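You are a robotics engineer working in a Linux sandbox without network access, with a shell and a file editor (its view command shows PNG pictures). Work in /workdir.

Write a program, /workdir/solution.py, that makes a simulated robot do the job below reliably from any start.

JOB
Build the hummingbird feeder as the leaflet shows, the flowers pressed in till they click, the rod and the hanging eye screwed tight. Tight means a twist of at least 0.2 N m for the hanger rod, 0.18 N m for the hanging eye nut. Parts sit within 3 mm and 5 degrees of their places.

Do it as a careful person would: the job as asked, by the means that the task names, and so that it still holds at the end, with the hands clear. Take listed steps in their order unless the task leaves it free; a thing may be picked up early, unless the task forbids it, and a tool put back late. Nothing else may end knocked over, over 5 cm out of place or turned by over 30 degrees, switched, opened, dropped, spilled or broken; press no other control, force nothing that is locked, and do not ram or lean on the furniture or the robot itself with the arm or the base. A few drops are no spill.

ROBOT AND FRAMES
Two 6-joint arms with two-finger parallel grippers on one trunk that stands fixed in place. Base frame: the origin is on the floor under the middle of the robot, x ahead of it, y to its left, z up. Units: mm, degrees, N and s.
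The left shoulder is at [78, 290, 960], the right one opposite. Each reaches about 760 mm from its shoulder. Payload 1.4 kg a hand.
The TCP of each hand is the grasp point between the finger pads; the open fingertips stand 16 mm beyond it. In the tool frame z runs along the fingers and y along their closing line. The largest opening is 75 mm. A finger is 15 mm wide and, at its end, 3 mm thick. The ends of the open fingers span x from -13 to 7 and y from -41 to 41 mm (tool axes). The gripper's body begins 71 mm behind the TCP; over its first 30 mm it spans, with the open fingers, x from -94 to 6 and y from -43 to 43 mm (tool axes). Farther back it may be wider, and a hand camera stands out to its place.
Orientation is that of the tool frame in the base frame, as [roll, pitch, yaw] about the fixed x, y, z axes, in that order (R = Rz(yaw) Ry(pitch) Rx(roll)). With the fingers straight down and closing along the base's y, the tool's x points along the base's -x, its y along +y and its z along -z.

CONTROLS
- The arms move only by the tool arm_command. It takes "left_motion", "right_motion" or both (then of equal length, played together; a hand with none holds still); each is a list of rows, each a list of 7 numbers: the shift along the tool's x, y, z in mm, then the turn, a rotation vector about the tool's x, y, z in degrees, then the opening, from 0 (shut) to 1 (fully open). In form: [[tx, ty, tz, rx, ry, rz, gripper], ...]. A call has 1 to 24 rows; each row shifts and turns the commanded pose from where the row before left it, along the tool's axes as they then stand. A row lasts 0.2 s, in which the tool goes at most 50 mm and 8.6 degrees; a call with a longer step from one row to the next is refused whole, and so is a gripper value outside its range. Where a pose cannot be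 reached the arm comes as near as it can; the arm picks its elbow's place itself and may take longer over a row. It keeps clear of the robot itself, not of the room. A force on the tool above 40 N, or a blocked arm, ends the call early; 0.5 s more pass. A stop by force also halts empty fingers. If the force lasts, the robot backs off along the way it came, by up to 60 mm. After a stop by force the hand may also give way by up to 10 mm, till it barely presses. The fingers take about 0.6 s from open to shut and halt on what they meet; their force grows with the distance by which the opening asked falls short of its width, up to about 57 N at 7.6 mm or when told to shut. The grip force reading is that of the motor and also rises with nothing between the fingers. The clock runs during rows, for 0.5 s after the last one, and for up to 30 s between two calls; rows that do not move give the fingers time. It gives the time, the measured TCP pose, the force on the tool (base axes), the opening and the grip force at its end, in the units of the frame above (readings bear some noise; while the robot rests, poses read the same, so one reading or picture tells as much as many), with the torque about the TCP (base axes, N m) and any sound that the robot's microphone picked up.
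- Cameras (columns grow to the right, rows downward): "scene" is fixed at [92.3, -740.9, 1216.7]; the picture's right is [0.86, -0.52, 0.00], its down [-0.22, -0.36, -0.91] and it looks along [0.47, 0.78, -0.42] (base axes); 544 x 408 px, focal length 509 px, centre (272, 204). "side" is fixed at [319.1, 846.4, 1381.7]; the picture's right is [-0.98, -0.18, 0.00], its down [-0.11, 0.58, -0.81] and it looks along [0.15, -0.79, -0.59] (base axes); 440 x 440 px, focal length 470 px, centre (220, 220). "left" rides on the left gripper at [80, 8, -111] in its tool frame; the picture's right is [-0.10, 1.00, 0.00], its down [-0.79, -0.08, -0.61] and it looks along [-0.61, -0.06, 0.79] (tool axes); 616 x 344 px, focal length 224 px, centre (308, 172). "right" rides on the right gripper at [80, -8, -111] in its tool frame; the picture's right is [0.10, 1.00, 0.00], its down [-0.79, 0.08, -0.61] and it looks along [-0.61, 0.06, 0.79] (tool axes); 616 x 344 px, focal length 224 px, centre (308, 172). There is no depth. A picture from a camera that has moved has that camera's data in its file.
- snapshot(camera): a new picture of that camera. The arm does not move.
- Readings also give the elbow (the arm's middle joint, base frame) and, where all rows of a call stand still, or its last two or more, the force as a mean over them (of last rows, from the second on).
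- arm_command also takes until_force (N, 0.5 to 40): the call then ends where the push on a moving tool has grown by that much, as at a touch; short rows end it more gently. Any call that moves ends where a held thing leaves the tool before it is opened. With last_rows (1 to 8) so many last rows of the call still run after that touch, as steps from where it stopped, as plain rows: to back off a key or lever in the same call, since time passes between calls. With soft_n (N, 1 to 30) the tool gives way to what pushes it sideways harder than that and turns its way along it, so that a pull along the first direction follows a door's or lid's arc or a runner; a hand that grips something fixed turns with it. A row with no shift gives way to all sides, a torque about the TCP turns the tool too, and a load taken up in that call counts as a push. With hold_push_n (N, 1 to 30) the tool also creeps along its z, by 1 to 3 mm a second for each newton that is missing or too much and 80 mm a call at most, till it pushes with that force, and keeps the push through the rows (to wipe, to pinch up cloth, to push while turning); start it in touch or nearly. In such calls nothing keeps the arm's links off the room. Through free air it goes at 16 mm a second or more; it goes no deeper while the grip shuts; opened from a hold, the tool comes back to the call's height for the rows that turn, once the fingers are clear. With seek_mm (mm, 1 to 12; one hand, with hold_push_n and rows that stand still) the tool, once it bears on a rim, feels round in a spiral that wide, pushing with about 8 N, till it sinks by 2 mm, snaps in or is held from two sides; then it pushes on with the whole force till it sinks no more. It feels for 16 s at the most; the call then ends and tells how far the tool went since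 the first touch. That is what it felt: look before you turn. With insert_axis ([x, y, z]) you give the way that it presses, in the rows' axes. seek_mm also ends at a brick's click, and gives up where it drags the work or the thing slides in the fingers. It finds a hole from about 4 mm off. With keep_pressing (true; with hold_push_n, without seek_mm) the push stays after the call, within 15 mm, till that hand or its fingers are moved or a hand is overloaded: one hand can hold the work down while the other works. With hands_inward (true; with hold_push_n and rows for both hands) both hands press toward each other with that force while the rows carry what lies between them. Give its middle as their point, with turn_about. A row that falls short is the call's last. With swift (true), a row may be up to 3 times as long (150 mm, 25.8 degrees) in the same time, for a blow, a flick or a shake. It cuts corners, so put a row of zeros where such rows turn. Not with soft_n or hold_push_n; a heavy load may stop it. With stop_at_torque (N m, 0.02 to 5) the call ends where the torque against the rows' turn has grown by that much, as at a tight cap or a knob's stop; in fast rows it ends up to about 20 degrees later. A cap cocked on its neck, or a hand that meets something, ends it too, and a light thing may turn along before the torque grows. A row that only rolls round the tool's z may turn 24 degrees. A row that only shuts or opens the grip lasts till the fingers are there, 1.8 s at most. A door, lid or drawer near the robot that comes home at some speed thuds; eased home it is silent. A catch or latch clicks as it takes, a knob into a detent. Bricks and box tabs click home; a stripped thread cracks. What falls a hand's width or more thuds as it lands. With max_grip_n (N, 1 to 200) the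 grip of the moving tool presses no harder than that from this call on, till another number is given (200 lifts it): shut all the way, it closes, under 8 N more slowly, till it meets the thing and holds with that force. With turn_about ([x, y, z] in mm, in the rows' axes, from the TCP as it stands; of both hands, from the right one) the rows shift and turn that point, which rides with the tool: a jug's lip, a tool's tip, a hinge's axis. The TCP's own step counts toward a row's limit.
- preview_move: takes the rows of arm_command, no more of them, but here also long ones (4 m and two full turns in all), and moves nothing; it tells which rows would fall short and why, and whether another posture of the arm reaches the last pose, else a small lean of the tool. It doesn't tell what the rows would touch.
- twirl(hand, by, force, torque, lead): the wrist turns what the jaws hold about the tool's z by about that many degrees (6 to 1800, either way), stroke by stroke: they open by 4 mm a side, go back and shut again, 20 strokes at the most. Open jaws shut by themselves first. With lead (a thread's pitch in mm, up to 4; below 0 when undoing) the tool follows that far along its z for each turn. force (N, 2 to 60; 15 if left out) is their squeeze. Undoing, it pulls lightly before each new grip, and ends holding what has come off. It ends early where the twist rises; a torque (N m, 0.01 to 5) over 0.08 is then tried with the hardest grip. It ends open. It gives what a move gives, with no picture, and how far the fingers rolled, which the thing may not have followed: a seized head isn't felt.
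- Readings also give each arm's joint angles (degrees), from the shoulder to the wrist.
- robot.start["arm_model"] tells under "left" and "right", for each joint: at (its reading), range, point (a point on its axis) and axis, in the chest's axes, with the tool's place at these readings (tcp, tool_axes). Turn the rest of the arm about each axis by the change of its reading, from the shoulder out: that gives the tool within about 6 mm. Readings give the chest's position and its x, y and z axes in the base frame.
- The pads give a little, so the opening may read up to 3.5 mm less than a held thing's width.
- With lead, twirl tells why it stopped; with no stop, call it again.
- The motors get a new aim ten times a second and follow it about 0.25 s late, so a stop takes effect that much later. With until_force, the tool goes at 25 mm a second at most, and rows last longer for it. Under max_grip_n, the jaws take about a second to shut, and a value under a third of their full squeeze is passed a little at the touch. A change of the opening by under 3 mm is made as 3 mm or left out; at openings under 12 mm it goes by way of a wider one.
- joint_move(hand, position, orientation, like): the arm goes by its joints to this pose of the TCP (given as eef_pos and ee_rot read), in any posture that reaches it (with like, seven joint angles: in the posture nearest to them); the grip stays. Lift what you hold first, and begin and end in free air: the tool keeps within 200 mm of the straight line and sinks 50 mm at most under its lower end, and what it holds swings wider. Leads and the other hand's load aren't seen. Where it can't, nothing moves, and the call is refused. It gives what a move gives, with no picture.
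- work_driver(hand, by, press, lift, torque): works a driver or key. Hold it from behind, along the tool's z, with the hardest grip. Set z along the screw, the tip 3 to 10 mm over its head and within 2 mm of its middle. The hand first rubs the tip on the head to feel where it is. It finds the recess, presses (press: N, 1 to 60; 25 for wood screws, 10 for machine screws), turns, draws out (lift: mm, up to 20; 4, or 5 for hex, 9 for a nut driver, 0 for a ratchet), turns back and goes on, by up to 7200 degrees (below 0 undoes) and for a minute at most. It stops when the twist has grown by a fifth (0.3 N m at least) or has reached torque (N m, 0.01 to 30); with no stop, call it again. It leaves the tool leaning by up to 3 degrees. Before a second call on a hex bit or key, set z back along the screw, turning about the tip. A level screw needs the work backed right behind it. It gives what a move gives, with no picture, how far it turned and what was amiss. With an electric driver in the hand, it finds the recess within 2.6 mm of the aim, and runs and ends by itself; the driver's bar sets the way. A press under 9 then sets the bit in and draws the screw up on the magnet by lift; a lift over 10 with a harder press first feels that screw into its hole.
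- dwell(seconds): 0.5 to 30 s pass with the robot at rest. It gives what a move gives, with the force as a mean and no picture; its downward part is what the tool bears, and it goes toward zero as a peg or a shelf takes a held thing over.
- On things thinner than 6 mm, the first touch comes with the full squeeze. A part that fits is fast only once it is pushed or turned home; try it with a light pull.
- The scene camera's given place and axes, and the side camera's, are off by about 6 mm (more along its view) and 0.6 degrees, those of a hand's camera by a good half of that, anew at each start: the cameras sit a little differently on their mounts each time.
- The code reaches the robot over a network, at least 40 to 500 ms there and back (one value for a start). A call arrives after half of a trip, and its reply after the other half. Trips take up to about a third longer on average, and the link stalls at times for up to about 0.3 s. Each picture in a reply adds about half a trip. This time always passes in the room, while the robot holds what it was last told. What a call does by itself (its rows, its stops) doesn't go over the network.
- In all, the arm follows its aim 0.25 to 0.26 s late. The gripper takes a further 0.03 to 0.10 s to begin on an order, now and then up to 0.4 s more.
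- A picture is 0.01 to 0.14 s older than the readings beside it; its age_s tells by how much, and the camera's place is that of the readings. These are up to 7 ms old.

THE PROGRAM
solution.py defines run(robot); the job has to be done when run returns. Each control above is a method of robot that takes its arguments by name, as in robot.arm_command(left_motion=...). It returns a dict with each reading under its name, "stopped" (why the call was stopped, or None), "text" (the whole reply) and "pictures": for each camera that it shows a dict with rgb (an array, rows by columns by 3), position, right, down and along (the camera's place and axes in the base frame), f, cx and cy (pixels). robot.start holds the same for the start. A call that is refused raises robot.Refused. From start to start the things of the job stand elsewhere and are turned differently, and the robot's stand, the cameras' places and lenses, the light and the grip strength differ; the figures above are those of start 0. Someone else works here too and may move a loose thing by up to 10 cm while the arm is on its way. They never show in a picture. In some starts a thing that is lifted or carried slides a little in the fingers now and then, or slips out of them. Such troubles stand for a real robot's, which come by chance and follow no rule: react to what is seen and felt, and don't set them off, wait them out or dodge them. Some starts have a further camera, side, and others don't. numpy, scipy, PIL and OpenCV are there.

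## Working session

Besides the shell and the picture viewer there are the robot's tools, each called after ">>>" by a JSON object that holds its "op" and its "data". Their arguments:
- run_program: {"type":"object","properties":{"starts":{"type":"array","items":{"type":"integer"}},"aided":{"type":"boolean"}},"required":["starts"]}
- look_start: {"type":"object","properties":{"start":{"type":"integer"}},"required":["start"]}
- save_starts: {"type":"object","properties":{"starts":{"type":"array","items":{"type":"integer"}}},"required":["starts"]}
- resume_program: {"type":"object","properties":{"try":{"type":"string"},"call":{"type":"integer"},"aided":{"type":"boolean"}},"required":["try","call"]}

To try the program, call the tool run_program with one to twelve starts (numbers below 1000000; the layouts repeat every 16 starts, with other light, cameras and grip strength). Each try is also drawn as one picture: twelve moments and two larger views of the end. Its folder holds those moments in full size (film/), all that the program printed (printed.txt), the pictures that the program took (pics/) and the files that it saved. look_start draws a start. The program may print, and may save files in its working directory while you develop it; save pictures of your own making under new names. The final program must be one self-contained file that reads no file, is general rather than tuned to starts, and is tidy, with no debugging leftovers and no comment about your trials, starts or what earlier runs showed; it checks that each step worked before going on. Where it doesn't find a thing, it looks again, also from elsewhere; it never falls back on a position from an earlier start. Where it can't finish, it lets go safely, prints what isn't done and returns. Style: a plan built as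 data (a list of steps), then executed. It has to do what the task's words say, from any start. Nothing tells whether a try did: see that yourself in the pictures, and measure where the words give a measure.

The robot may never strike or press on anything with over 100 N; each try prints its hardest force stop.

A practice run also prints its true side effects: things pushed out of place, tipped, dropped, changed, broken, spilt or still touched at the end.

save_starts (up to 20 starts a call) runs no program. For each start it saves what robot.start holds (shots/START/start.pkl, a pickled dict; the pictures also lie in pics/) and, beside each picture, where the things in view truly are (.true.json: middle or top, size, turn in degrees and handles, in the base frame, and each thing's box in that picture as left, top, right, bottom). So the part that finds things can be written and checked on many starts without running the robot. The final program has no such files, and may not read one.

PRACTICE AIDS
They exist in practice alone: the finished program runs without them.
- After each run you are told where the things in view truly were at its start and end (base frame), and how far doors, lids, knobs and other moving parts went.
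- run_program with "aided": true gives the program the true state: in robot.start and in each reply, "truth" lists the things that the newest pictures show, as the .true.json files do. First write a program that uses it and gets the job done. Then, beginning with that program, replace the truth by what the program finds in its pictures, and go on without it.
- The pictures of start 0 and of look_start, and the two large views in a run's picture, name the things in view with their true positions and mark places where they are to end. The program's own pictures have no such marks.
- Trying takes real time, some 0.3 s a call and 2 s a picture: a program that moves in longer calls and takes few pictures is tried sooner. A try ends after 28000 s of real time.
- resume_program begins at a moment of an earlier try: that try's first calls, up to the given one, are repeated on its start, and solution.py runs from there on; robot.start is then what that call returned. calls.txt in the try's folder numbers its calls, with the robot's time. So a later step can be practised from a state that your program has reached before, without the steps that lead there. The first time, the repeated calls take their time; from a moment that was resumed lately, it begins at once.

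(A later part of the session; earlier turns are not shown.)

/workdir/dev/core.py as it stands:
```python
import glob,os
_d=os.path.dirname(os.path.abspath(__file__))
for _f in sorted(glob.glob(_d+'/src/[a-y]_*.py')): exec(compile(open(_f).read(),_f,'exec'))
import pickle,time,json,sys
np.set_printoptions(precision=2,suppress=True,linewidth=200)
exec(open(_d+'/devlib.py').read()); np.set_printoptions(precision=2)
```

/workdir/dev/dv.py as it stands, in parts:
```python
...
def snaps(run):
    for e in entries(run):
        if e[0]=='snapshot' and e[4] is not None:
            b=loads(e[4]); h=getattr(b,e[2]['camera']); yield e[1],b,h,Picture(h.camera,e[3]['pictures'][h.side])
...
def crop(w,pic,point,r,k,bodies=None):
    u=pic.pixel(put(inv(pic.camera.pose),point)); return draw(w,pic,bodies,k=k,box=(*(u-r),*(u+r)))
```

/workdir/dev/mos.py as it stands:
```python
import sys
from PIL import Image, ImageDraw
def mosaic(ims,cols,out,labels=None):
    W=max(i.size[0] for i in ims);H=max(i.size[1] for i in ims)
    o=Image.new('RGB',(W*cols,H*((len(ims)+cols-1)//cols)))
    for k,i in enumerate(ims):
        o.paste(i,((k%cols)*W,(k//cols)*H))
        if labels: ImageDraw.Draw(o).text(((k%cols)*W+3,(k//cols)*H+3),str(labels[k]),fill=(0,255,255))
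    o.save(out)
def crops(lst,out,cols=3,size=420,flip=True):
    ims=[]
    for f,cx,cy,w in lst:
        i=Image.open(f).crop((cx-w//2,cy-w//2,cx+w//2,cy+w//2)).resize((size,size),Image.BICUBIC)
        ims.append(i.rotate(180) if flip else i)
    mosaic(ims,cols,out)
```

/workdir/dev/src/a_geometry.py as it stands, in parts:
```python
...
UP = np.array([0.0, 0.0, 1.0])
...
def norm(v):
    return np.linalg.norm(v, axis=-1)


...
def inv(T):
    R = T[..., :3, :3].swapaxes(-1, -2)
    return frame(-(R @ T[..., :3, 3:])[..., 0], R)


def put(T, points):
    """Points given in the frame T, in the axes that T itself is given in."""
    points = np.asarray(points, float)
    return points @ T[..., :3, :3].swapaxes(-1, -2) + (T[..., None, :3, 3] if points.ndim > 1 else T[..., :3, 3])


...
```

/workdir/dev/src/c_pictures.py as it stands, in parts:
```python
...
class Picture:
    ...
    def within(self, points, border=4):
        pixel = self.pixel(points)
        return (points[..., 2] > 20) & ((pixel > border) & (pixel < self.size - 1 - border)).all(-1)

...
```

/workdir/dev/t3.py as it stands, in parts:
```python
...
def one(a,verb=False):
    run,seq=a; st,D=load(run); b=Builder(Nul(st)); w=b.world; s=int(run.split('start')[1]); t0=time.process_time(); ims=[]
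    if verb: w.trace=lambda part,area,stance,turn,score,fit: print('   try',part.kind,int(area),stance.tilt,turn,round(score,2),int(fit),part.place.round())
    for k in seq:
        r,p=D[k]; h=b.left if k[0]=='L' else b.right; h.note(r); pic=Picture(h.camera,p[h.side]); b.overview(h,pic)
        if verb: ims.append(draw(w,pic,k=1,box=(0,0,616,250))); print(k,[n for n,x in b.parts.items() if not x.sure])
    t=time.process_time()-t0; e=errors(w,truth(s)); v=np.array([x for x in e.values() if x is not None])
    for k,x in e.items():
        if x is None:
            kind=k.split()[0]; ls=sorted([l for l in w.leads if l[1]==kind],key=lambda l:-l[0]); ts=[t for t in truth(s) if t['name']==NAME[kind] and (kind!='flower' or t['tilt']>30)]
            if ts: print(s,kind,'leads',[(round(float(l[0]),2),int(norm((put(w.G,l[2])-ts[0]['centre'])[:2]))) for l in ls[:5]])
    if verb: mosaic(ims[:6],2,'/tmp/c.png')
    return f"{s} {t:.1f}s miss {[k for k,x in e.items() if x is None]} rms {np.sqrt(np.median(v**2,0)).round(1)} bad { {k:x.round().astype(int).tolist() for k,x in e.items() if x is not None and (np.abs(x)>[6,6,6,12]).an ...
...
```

```bash
cd /workdir/dev; cat src/i_builder.py src/j_fitting.py src/k_screwing.py
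```

```text
# ---------------------------------------------------------------- looking

LOOKOUTS = [('left', 330, 370, 1000, 5, 0), ('left', 470, 300, 975, 0, 12), ('right', 330, -270, 1000, 0, 0),
            ('right', 470, -200, 975, 8, 12), ('left', 450, 140, 970, -15, 12), ('right', 420, -60, 970, 20, 12),
            ('left', 320, 150, 995, -15, -3), ('right', 460, -380, 970, -8, 12), ('left', 440, 460, 970, 15, 12),
            ('right', 300, -80, 995, 20, -3)]
ASIDE = {'left': (250, 420, 990), 'right': (250, -380, 990)}


class Looker:
    """Keeps track of the parts."""

    def __init__(self, robot):
        self.robot, self.world = robot, World()
        self.left, self.right = self.hands = [Hand(robot, self.world, side) for side in ('left', 'right')]
        self.parts = self.world.parts
        for name in PARTS:
            self.parts[name] = Body(self.world, None, np.eye(4), np.zeros(6), name.split()[0])
        self.basin = self.parts['basin']

    def other(self, hand):
        return self.right if hand is self.left else self.left

    def study(self, picture, parts):
        """Measures those of the parts that the picture shows; returns the ones that it confirms."""
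        seen = []
        for part in parts:
            if part.known and self.world.track(picture, part, 3.0 if part.parent is None else 1.5):
                settle(self.world, part)
                seen.append(part)
        return seen

    def landmarks(self, picture):
        """The parts on the table that the picture shows, the largest first."""
        eye = picture.camera.pose
        near = [part for part in self.world.things() if not isinstance(part.parent, Arm)
                and picture.within(put(inv(eye), part.place)) and norm(part.place - eye[:3, 3]) < PATCH[part.kind][2] - 40]
        return sorted(near, key=lambda part: norm(part.place - eye[:3, 3]) / part.shape.size)

    def overview(self, hand, picture=None, afresh=None):
        """Checks all that a picture shows against what is believed, and looks for what is missing."""
        picture = picture or hand.picture()
        if hand.width > 40 and not hand.held:
            self.world.track(picture, hand)
        for part in self.landmarks(picture):
            if part is not afresh and self.study(picture, [part]):
                part.sure = True
            elif part.parent is None and not self.carries(part) and self.world.outline(picture, part, 8)[1] > 0.7:
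                part.sure = False
        if afresh:
            afresh.sure = False
        find(self.world, picture)

    def carries(self, part):
        return any(other.parent is part for other in self.world.things())

    def look(self, hand, *parts):
        return self.study(hand.picture(), parts)

    def make_room(self, hand, *poses):
        """Sends the other hand aside if it is in the way of this one at any of the tool poses."""
        other = self.other(hand)
        points = np.concatenate([hand.cloud(hand.reach(pose)[0]) for pose in poses])
        if other.clearance(other.pose[None], points, other.width)[0][0] < 45:
            other.go(frame(ASIDE[other.side], pointing(0, 0)), speed=80)

    def move(self, hand, pose, **options):
        self.make_room(hand, pose)
        return hand.go(pose, **options)

    def lookout(self, side, x, y, z, azimuth, pitch):
        hand = getattr(self, side)
        hand.grip = 1.0
        self.move(hand, frame((x, y, z), pointing(azimuth, pitch)), speed=80)
        self.overview(hand)

    def survey(self):
        for count, lookout in enumerate(LOOKOUTS):
            if count >= 4 and all(part.sure for part in self.parts.values() if part.shape.radius > 20):
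                break
            self.lookout(*lookout)

    def view_pose(self, hand, point, distances, pitches, points):
        """A pose from which this hand's camera sees the point, with the gripper clear of the points."""
        azimuth = heading(point - hand.chain.points[0])
        for distance in distances:
            for pitch in pitches:
                for turn in (0, 15, -15, 35, -35):
                    R = pointing(azimuth + turn, pitch)
                    sight = R @ hand.camera.local[:3, :3] @ unit(np.array([0, -0.42, 1]))
                    pose = frame(point - distance * sight - R @ hand.camera.local[:3, 3], R)
                    if hand.reach(pose)[1] > 4:
                        near, low = hand.clearance(pose[None], points, OPEN)
                        if near[0] > 50 and low[0] > self.world.board + 40:
                            return pose

    def inspect(self, point, part):
        """Looks for the part at a point, from close by."""
        for hand in sorted(self.hands, key=lambda hand: norm(point - hand.chain.points[0])):
            pose = self.view_pose(hand, point, (230, 270, 320, 380), (10, 22, 35, 0), hand.obstacles(arms=False))
            if pose is not None and not hand.held:
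                hand.grip = 1.0
                self.move(hand, pose, speed=80)
                self.overview(hand, afresh=part)
                return part.sure
        return False

    def locate(self, part):
        """Finds a loose part: where it was last seen, else at whatever looked like it, else from the lookouts."""
        if part.known and self.inspect(part.place, part):
            return
        checked, part.sure = [], False
        for lookout in [None] + LOOKOUTS:
            if lookout:
                self.lookout(*lookout)
            leads = sorted((lead for lead in self.world.leads if lead[1] == part.kind), key=lambda lead: -lead[0])
            self.world.leads = [lead for lead in self.world.leads if lead[1] != part.kind]
            fresh = [point for _, _, point in leads if all(norm(point - old) > 60 for old in checked)]
            for point in [part.place] if part.sure else fresh[:2]:
                if part.sure or all(norm(point - old) > 60 for old in checked):
                    checked.append(point)
                    if self.inspect(point, part) and (norm(part.place - point) < 60 or self.inspect(part.place, part)):
                        return
        raise Trouble('the %s is nowhere to be seen' % part.kind)

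    def watch(self, hand, point, *poses):
        """Puts the other hand where its camera sees the point from the side, clear of this hand's poses."""
        other = self.other(hand)
        points = np.concatenate([other.obstacles()] + [hand.cloud(hand.reach(pose)[0]) for pose in poses])
        pose = self.view_pose(other, point, (220, 260, 310, 370), (45, 35, 25), points)
        if pose is None:
            self.make_room(hand, *poses)
        elif norm(gap(other.pose, pose)[:3]) > 25:
            other.go(pose, speed=80)


# ---------------------------------------------------------------- fitting parts

Seat = namedtuple('Seat', 'on height mouth aim clear turns rest', defaults=[0])
SEATS = {'cover': Seat('basin', 29.0, 34.0, 5, 55, AZIMUTHS), 'ring': Seat('cover', 9.0, 18.8, 0, 45, AZIMUTHS[::6]),
         'flower': Seat('cover', -2.0, 11.0, 0, 30, AZIMUTHS, 4), 'rod': Seat('basin', 56.8, 11.2, 0, 30, AZIMUTHS, 7),
         'roof': Seat('rod', 50.0, 58.0, 30, 100, AZIMUTHS), 'cup': Seat('roof', 43.2, 45, 0, 60, AZIMUTHS),
         'nut': Seat('cup', 27.7, 12, 0, 30, AZIMUTHS)}
SEARCH = 0.7 * np.r_[np.zeros((2, 3)), around([0, 180, 90, 270])]


class Fitter(Looker):
    """Takes parts and puts them on their seats."""

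    def seat_pose(self, part, port=None):
        seat = SEATS[part.kind]
        return self.parts[seat.on].pose @ frame(seat.height * UP + (0 if port is None else PORT_RADIUS * around(90.0 * port)))

    def choose(self, part, goal, turns, rise):
        found = [best_grasp(hand, part, goal, turns, rise) for hand in self.hands]
        return min((grasp for grasp in found if grasp), key=lambda grasp: grasp.cost, default=None)

    def take(self, part, grasp):
        hand, hold = grasp.hand, HOLDS[part.kind]
        hand.grip = grasp.opening / OPEN
        self.make_room(hand, part.pose @ grasp.tool)
        self.move(hand, part.pose @ grasp.tool @ BACK)
        for back in (18, 0):
            if not self.look(hand, part) and back:
                part.sure = False
                raise Trouble('the %s is not where it was' % part.kind)
            hand.line(part.pose @ grasp.tool @ frame((0, 0, -back)), speed=70)
        for _ in range(2):
            if norm(gap(hand.pose, part.pose @ grasp.tool)[:3]) > 1.8:
                hand.line(part.pose @ grasp.tool, speed=40)
        self.grasp(hand, part, hold.force)
        hand.line(raised(hand.pose, 30))
        self.look(hand, part)

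    def grasp(self, hand, part, force):
        """Shuts the fingers on a round part, which centres it between them."""
        hold = HOLDS[part.kind]
        hand.set_fingers(0, force)
        if abs(hand.width - hold.width + 1) > 4:
            raise Trouble('the fingers missed the %s' % part.kind)
        part.hand_to(hand)
        hand.held, part.level, part.fitted = part, False, False
        part.loosen([0.7, 3, 0.7, 4, 1.5, 0.5])
        local, rows = part.local, np.zeros((2, len(self.world.state)))
        rows[0, part.at] = lever(local[:3, 2] * hold.height)[1] / 0.4
        rows[1, part.at[3:]] = np.cross(local[:3, 2], (0, 1, 0)) / 1.5
        self.world.learn(rows, -np.array([put(local, hold.height * UP)[1] / 0.4, np.degrees(local[1, 2]) / 1.5]))

    def let_go(self, hand, parent=None, by=11):
        part = hand.held
        part.hand_to(parent)
        hand.held, part.fitted = None, parent is not None
        part.loosen([0.7, 0.7, 1, 0.7, 0.7, 1])
        hand.set_fingers(min(OPEN, hand.width + by))

    def measure(self, hand, *parts):
        """Both cameras look at the parts and at what they go onto."""
        built = [part for part in self.world.things() if part.fitted and part.kind != 'flower' and part not in parts]
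        return [self.look(eye, *built[:3], self.basin, *parts) for eye in (hand, self.other(hand))]

    def insert(self, hand, turn, port=None):
        """Brings the held part over its seat, starts it in and lowers it as far as it goes."""
        part = hand.held
        seat = SEATS[part.kind]

        def goal(height):
            return self.seat_pose(part, port) @ frame(height * UP) @ spin(turn)

        def tool(height):
            return goal(height) @ inv(part.local)

        def height():
            return put(inv(goal(0)), put(part.pose, seat.aim * UP))[2] - seat.aim

        def start_in(mouth, offset):
            for _ in range(3):
                if not 1.0 < height() - mouth < 5.5 or norm(gap(hand.pose, tool(height()))[:3]) > 5:
                    hand.line(tool(mouth + 3.5), speed=45)
            for last in (False, False, False, True):
                self.measure(hand, part)
                point, target = put(part.pose, seat.aim * UP), put(goal(mouth - 0.3), seat.aim * UP) + offset
                along = unit(hand.sway(point)[:, 1])
                self.trace('aim', height() - mouth, np.cross(along, np.cross(target - point, along)))
                if last or norm(np.cross(target - point, along)) < 0.5:
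                    break
                hand.trim(point, target, along)
            hand.dip(point, height() - mouth + 5)
            self.trace('dipped', height() - mouth, hand.force)
            return height() < mouth - 2

        self.watch(hand, put(goal(seat.mouth), seat.aim * UP), tool(seat.clear), tool(0))
        self.move(hand, tool(seat.clear))
        self.measure(hand, part)
        mouth = seat.mouth
        for offset in SEARCH:
            if start_in(mouth, offset):
                before = np.inf
                while seat.rest + 0.8 < height() < before - 2.5:
                    before = height()
                    hand.line(tool(max(before - 11, seat.rest - 3)), speed=40, free=False)
                    self.trace('lower', height(), hand.force)
                if height() < seat.rest + 3:
                    return
                mouth = height()
        raise Trouble('the %s does not go in' % part.kind)

    def trace(self, *what):
        pass




# ---------------------------------------------------------------- screwing

SWEEP = np.arange(-180, 180, 7.5)


def sweep(hand, centre, tool, points):
    """The widest range of turns about the centre's axis, from left to right, through which the hand can take a tool pose."""
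    poses = centre @ spin(SWEEP) @ tool
    q, room = hand.reach(poses)
    free = (room > 6) & (hand.clearance(poses, points, 45)[0] > 6)
    linked = free & np.roll(free, 1) & (np.abs(q - np.roll(q, 1, 0)).max(1) < 16)
    runs = [next(k for k in range(len(SWEEP) + 1) if k == len(SWEEP) or not linked[i - k]) for i in range(len(SWEEP))]
    first = int(np.argmax(runs))
    return SWEEP[first], SWEEP[first] - 7.5 * runs[first]


def swing(hand, centre, tool, start, end, pace, sink=0.0, **options):
    """Takes the tool about the centre's axis from one turn to another, pace degrees a row at most."""
    share = eased(int(1.5 * abs(end - start) / pace) + 2)[:, 0]
    return hand.follow(hand.reach(raised(centre @ spin(start + share * (end - start)) @ tool, -sink * share))[0], **options)
```

```bash
cd /workdir/dev; cat devlib.py e3.py dv.py fake.py
```

```text
import pickle, time, os
np.set_printoptions(precision=1,suppress=True,linewidth=200)
NAME={'basin':'nectar basin','cover':'feeder cover','ring':'perch ring','roof':'feeder rain roof','cup':'ant moat cup','rod':'hanger rod','nut':'hanging eye nut','flower':'flower port'}
import sys,io
class _P(pickle.Pickler):
    def persistent_id(s,o):
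        if isinstance(o,Rec): return 'robot'
        if isinstance(o,type) and o.__name__ in globals() and globals()[o.__name__] is o and o.__module__==Rec.__module__: return o.__name__
class _U(pickle.Unpickler):
    def persistent_load(s,i): return s.robot if i=='robot' else globals()[i]
def dumps(o):
    f=io.BytesIO(); _P(f).dump(o); return f.getvalue()
def loads(b,robot=None):
    u=_U(io.BytesIO(b)); u.robot=robot; return u.load()
class Rec:
    def __init__(s,robot,n=0): s.robot=robot; s.start=robot.start; s.Refused=robot.Refused; s.n=n; s.b=None; s.t=robot.start.get('time',0); s.truth=None; s.f=open('log.pkl','wb'); s.txt=open('log.txt','w'); s.w(('start',0,None,{k:v for k,v in robot.start.items()},None))
    def w(s,x): pickle.dump(x,s.f); s.f.flush()
    def say(s,*a): print(f'[{s.n} {s.t:.0f}]',*a,file=s.txt,flush=True)
    def __getattr__(s,k):
        def call(**kw):
            pre=dumps(s.b) if k=='snapshot' and s.b and kw['camera']!='scene' else None
            r=getattr(s.robot,k)(**kw); s.n+=1; s.t=r.get('time',s.t); s.truth=r.get('truth',s.truth); s.w((k,s.n,kw,r,pre))
            if r.get('stopped'): s.say('STOPPED',r['stopped'])
            for l in r['text'].split('\n'):
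                if 'sound' in l or 'heard' in l: s.say('SOUND',l)
            return r
        return call
    def mark(s,name): open(f'ck_{name}.pkl','wb').write(pickle.dumps((s.n,dumps(s.b)))); s.say('CHECKPOINT',name)
    def true(s,*kinds,fresh=True):
        if fresh: s.snapshot(camera='scene')
        b=[np.array(t['centre']) for t in s.truth if t['name']==NAME['basin']]; o=[]
        for t in s.truth:
            for k in kinds:
                if t['name']==NAME[k]:
                    d=np.array(t['centre'])-(b[0]*[1,1,0]+[0,0,744] if b and k!='basin' else 0)
                    if k!='flower' or norm(d[:2])<70: o.append(f"{k} {d.astype(int).tolist()} yaw {t['yaw']:.0f} tilt {t['tilt']}")
        return ' | '.join(o)
def resume(robot,path):
    n,b=pickle.load(open(path,'rb')); R=Rec(robot,n); R.b=loads(b,R); return R,R.b
def fresh(robot):
    R=Rec(robot); R.b=Builder(R); return R,R.b
def fmt(x): return np.round(x,1).tolist() if isinstance(x,(np.ndarray,float,np.floating)) else x
def _tr(s,*a): s.robot.say('   ',*map(fmt,a))
Fitter.trace=_tr
if 'Builder' not in globals(): Builder=Fitter
def rel(b,p):
    d=inv(b.basin.pose)@p.pose; return np.round(np.r_[d[:3,3],angle(d[:3,2],UP),heading(p.pose[:3,0])],1).tolist()
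import traceback
def put_on(R,b,name,port=None,release=True):
    say=R.say; p=b.parts[name]; s=SEATS[p.kind]
    if p.shape.radius<30 or not p.sure: b.locate(p)
    g=b.choose(p,b.seat_pose(p,port),s.turns,s.clear); h=g.hand; say(name,h.side,'cost',round(g.cost,1),'pitch',round(angle(g.tool[:3,2],-UP)))
    b.take(p,g); say('took',h.width,h.reading[h.side+'_finger_force'],p.local[:3,3])
    try: b.insert(h,g.turn,port)
    except Trouble as e: say('TROUBLE',e)
    say('lowered',rel(b,p),R.true(p.kind,'basin'))
    if release:
        b.let_go(h,b.basin); h.line(h.pose@BACK); p.put_at(inv(b.basin.pose)@b.seat_pose(p,port)@spin(g.turn),[1,1,3,2,2,3]); s=b.measure(h,p); say('released',[[x.kind for x in y] for y in s],rel(b,p),R.true(p.kind,'basin'))
    return h,g
def press(R,b,h,point,forces):
    say=R.say; h.grip=0; best=None
    for pitch in (0,10,20,30,40):
        T=frame(point,pointing(heading(point-h.chain.points[0]),pitch))@frame((0,0,-TIP))
        if h.reach(raised(T,30))[1]>8: break
    h.go(raised(T,25)); b.measure(h); h.line(raised(T,4),speed=40); h.line(raised(T,4),speed=40); h.line(raised(T,-3),speed=30,free=False); q0=h.q.copy(); tip=put(h.pose,TIP*UP); say('touch pitch',pitch,tip-point,h.force)
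    for F in forces:
        h.send([q0+SAG+h.lead_for(tip,-F*UP)]*4); say('press',F,'tip',put(h.pose,TIP*UP)-point,'F',h.force,'lag',np.round(h.command-h.q-SAG,2).tolist(),'dq',np.round(h.q-q0,2).tolist(),h.reading[h.side+'_ft_torque'])
    say([k for k in h.reading if not k.startswith(('left','right'))],[k for k in h.reading if k.startswith(h.side)])
    h.line(raised(T,30))
def run(robot):
    R,b=fresh(robot); say=R.say
    try:
        b.survey(); say({n:p.place.round().tolist() if p.known else None for n,p in b.parts.items()}); R.mark('survey')
        put_on(R,b,'cover'); R.mark('cover')
        put_on(R,b,'ring'); R.mark('ring')
        h,g=put_on(R,b,'flower 1',0); R.mark('flower'); f=b.parts['flower 1']
        press(R,b,h,put(f.pose,23*UP),(5,10,15,20,25,30)); b.measure(h,f); say('pressed',rel(b,f),R.true('flower','basin')); R.mark('pressed')
        h,g=put_on(R,b,'rod',release=False); R.mark('rod'); rod=b.parts['rod']; b.measure(h,rod); say(rel(b,rod))
        C=frame(np.r_[b.basin.place[:2],rod.place[2]]); tool=inv(C)@b.seat_pose(rod)@frame((0,0,rel(b,rod)[2]-56.8))@spin(g.turn)@inv(rod.local)
        a,e=sweep(h,C,tool,h.obstacles(skip=[rod])); k=360*np.round((a+e)/720); a-=k; e-=k; say('sweep',a,e); at=0
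        for i in range(4):
            swing(h,C,tool,at,e,12,1.0,free=False); b.measure(h,rod); say('stroke',at-e,rel(b,rod),'F',h.force,h.reading[h.side+'_ft_torque'],'lag',np.round(h.command-h.q-SAG,1).tolist(),R.true('rod','basin','cover'))
            b.let_go(h,b.basin,9); say('open',R.true('rod')); swing(h,C,tool,e,a,18); b.measure(h,rod); say('back',rel(b,rod),R.true('rod')); b.grasp(h,rod,30); at=a
        R.mark('turned')
    except Exception: say(traceback.format_exc())
from core import *
from mos import *
NAME={'basin':'nectar basin','cover':'feeder cover','ring':'perch ring','roof':'feeder rain roof','cup':'ant moat cup','rod':'hanger rod','nut':'hanging eye nut','flower':'flower port'}
def truth(s):
    th={}
    for f in glob.glob(f'/workdir/shots/{s%16}/pics/*.true.json'):
        for t in json.load(open(f))['things']: th[(t['name'],tuple(t['centre']))]=t
    return list(th.values())
def errors(w,th):
    G=np.eye(4)
    for it in range(3):
        o={}; X=[]
        for n,p in w.parts.items():
            if not p.known: o[n]=None; continue
            c0=put(p.pose,p.shape.middle); c=put(G,c0); ts=[t for t in th if t['name']==NAME[p.kind]]
            if not ts: continue
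            t=min(ts,key=lambda t:norm(c-t['centre'])); o[n]=np.r_[c-t['centre'],angle(p.pose[:3,2],UP)-t['tilt']]
            if p.kind in('basin','ring','cover','rod','roof') and norm(o[n][:2])<50: X.append((c0,t['centre']))
        if len(X)<2: break
        a,b=np.array(X).transpose(1,0,2); u,v=a-a.mean(0),b-b.mean(0); y=np.degrees(np.arctan2(np.cross(u,v)[:,2].sum(),(u*v)[:,:2].sum()))
        G=frame(b.mean(0))@spin(y)@frame(-a.mean(0))
    w.G=G
    return o
def draw(w,pic,bodies=None,k=2,box=None):
    im=cv2.resize((255*(pic.rgb/255)**.75).astype(np.uint8),None,fx=k,fy=k,interpolation=cv2.INTER_CUBIC)
    for b in bodies or w.things():
        o,_=w.outline(pic,b,3)
        for p in pic.pixel(put(inv(pic.camera.pose)@b.pose,o.points)): cv2.circle(im,tuple(((p+.5)*k).astype(int).tolist()),1 if k>2 else 0,(0,255,255),-1)
    im=Image.fromarray(im)
    return im.crop([int(v*k) for v in box]) if box is not None else im
def world_for(st):
    w=World(); A={h:Arm(w,st,h) for h in ('left','right')}
    for n in PARTS: w.parts[n]=Body(w,None,np.eye(4),[0]*6,n.split()[0])
    return w,A
def entries(run):
    f=open(f'/workdir/runs/{run}/log.pkl','rb')
    while True:
        try: yield pickle.load(f)
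        except EOFError: return
class Replay:
    Refused=RuntimeError
    def __init__(s,run): s.it=entries(run); s.start=next(s.it)[3]
    def __getattr__(s,k):
        def call(**kw):
            e=next(s.it); assert e[0]==k,(e[0],k); return e[3]
        return call
def snaps(run):
    for e in entries(run):
        if e[0]=='snapshot' and e[4] is not None:
            b=loads(e[4]); h=getattr(b,e[2]['camera']); yield e[1],b,h,Picture(h.camera,e[3]['pictures'][h.side])
def snap(run,n):
    for e in entries(run):
        if e[0]=='snapshot' and e[4] is not None and e[1]>=n:
            b=loads(e[4]); h=getattr(b,e[2]['camera']); return b,h,Picture(h.camera,e[3]['pictures'][h.side])
def crop(w,pic,point,r,k,bodies=None):
    u=pic.pixel(put(inv(pic.camera.pose),point)); return draw(w,pic,bodies,k=k,box=(*(u-r),*(u+r)))
from dv import *
class Fake:
    Refused=RuntimeError
    def __init__(s,n):
        s.start=pickle.load(open(f'/workdir/shots/{n}/start.pkl','rb')); s.k={h:Chain(s.start,h) for h in ('left','right')}; s.q={h:k.zero.copy() for h,k in s.k.items()}; s.T={h:k.tool for h,k in s.k.items()}; s.c=dict(s.q); s.t=0; s.w={h:75. for h in s.k}; s.b=None
    def reading(s):
        r=dict(time=s.t,stopped=None,text='',truth=[])
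        for h,k in s.k.items():
            T=k.links(s.q[h])[0]; r.update({h+'_eef_pos':T[:3,3],h+'_ee_rot':Rotation.from_matrix(T[:3,:3]).as_euler('xyz',degrees=True),h+'_joint angles':np.insert(s.q[h],2,0),h+'_grip_width':s.w[h],h+'_contact_force':[0,0,0],h+'_ft_torque':[0,0,0],h+'_finger_force':0})
        return r
    def arm_command(s,**kw):
        for h,k in s.k.items():
            for row in kw.get(h+'_motion',[]):
                assert norm(np.array(row[:3]))<(150 if kw.get('swift') else 50) and norm(np.array(row[3:6]))<(25.8 if kw.get('swift') else 8.6),row
                s.T[h]=s.T[h]@frame(row[:3],rot(row[3:6])); s.c[h]=k.solve(s.T[h],s.c[h])[0]; s.q[h]=np.clip(s.q[h],s.c[h]-SAG-FRICTION,s.c[h]-SAG+FRICTION); s.t+=.2; s.w[h]=row[6]*75
        s.t+=.7; return s.reading()
    def snapshot(s,camera): s.t+=.3; return dict(text='',pictures={camera:s.start['pictures'][camera]})
def placed(n):
    F=Fake(n); b=Builder(F); th=truth(n); fl=[t for t in th if t['name']==NAME['flower']]
    for name,p in b.parts.items():
        ts=fl[int(name[-1])-1:][:1] if p.kind=='flower' else [t for t in th if t['name']==NAME[p.kind]]
        if not ts: continue
        t=ts[0]; R=rot(t['yaw']*UP)@rot((t['tilt'],0,0)); p.put_at(frame(t['centre']-R@p.shape.middle,R),[1]*6); p.known=True
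    return F,b
def dry(n,path,show=False):
    """runs an experiment on the kinematic fake, without pictures"""
    import core,os
    F,b=placed(n); os.chdir('/tmp'); g=vars(core); exec(open('/workdir/dev/'+path).read(),g)
    R=Rec(F); R.b=b; b.robot=R
    for h in b.hands: h.robot=R
    for p in b.parts.values(): p.sure=True
    K=type(b); K.study=lambda s,pic,parts:[p for p in parts if p.known]; K.overview=lambda s,h,picture=None,afresh=None:None
    sf=Hand.set_fingers
    def set_fingers(s,w,force=None):
        if w==0:
            p=min(b.world.things(),key=lambda p:norm(put(p.pose,HOLDS[p.kind].height*UP)-s.pose[:3,3])); w=HOLDS[p.kind].width-1
        return sf(s,w,force)
    Hand.set_fingers=set_fingers; g['fresh']=lambda robot:(R,b); g['resume']=lambda robot,path:(R,b); g['run'](F); Hand.set_fingers=sf
    t=open('/tmp/log.txt').read(); print(t if show else t[-900:] if 'Traceback' in t else f'{n} ok {F.t:.0f}s')
if __name__=='__main__':
    for n in sys.argv[2:]: dry(int(n),sys.argv[1],len(sys.argv)==3 and n.startswith('0'))
```

```bash
cd /workdir/dev; cat mos.py | head -30; cat > /tmp/a.py <<'E'
from dv import *
ims=[]
for n,b,h,pic in snaps('013_start3'):
    for name in ('flower 1','rod'):
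        p=b.parts[name]
        if p.known and 130<n<263:
            d=norm(p.place-h.camera.place); C=put(inv(h.camera.pose),p.place)
            el=np.degrees(np.arcsin((h.camera.place-p.place)[2]/d))
            if pic.within(C) and d<330 and (name=='rod' and n>193 or name!='rod' and n<193): print(n,h.side,name,round(d),round(el),type(p.parent).__name__,end=' | ')
E
python3 - < /tmp/a.py
```

```text
import sys
from PIL import Image, ImageDraw
def mosaic(ims,cols,out,labels=None):
    W=max(i.size[0] for i in ims);H=max(i.size[1] for i in ims)
    o=Image.new('RGB',(W*cols,H*((len(ims)+cols-1)//cols)))
    for k,i in enumerate(ims):
        o.paste(i,((k%cols)*W,(k//cols)*H))
        if labels: ImageDraw.Draw(o).text(((k%cols)*W+3,(k//cols)*H+3),str(labels[k]),fill=(0,255,255))
    o.save(out)
def crops(lst,out,cols=3,size=420,flip=True):
    ims=[]
    for f,cx,cy,w in lst:
        i=Image.open(f).crop((cx-w//2,cy-w//2,cx+w//2,cy+w//2)).resize((size,size),Image.BICUBIC)
        ims.append(i.rotate(180) if flip else i)
    mosaic(ims,cols,out)
133 left flower 1 230 66 NoneType | 135 left flower 1 202 53 NoneType | 137 left flower 1 172 49 NoneType | 141 left flower 1 156 47 Hand | 144 left flower 1 156 45 Hand | 145 right flower 1 304 26 Hand | 147 left flower 1 156 46 Hand | 148 right flower 1 310 30 Hand | 154 left flower 1 157 46 Hand | 155 right flower 1 311 31 Hand | 161 left flower 1 157 45 Hand | 162 right flower 1 311 31 Hand | 168 left flower 1 157 45 Hand | 169 right flower 1 312 31 Hand | 175 left flower 1 204 54 Body | 176 right flower 1 312 31 Body | 179 left flower 1 186 57 Body | 180 right flower 1 310 31 Body | 191 left flower 1 197 60 Body | 192 right flower 1 311 31 Body | 195 right rod 268 40 NoneType | 197 right rod 234 56 NoneType | 199 right rod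 204 54 NoneType | 205 right rod 187 53 Hand | 208 right rod 187 52 Hand | 209 left rod 302 27 Hand | 212 right rod 185 52 Hand | 213 left rod 311 29 Hand | 219 right rod 185 52 Hand | 220 left rod 305 29 Hand | 226 right rod 186 49 Hand | 227 left rod 297 25 Hand | 233 right rod 186 47 Hand | 234 left rod 289 21 Hand | 239 right rod 186 54 Hand | 240 left rod 311 31 Hand | 246 right rod 190 53 Hand | 247 left rod 312 30 Hand | 253 right rod 194 52 Hand | 254 left rod 306 28 Hand | 260 right rod 195 54 Hand | 261 left rod 310 30 Hand | 
```

```bash
cd /workdir/dev; cat > /tmp/a.py <<'E'
from dv import *
ims=[];lab=[]
for n,b,h,pic in snaps('013_start3'):
    if n in (137,141,145,162):
        p=b.parts['flower 1']; d=norm(p.place-h.camera.place); r=30*pic.f/d
        ims.append(crop(b.world,pic,put(p.pose,12*UP),r,150/r,[p]).resize((300,300))); lab.append(n)
    if n in (195,199,205,209):
        p=b.parts['rod']; d=norm(p.place-h.camera.place); r=75*pic.f/d
        ims.append(crop(b.world,pic,put(p.pose,55*UP),r,150/r,[p]).resize((300,300))); lab.append(n)
mosaic(ims,4,'/tmp/c.png',lab)
E
rm -f /tmp/c.png; python3 - < /tmp/a.py
```

```text
(no output)
```

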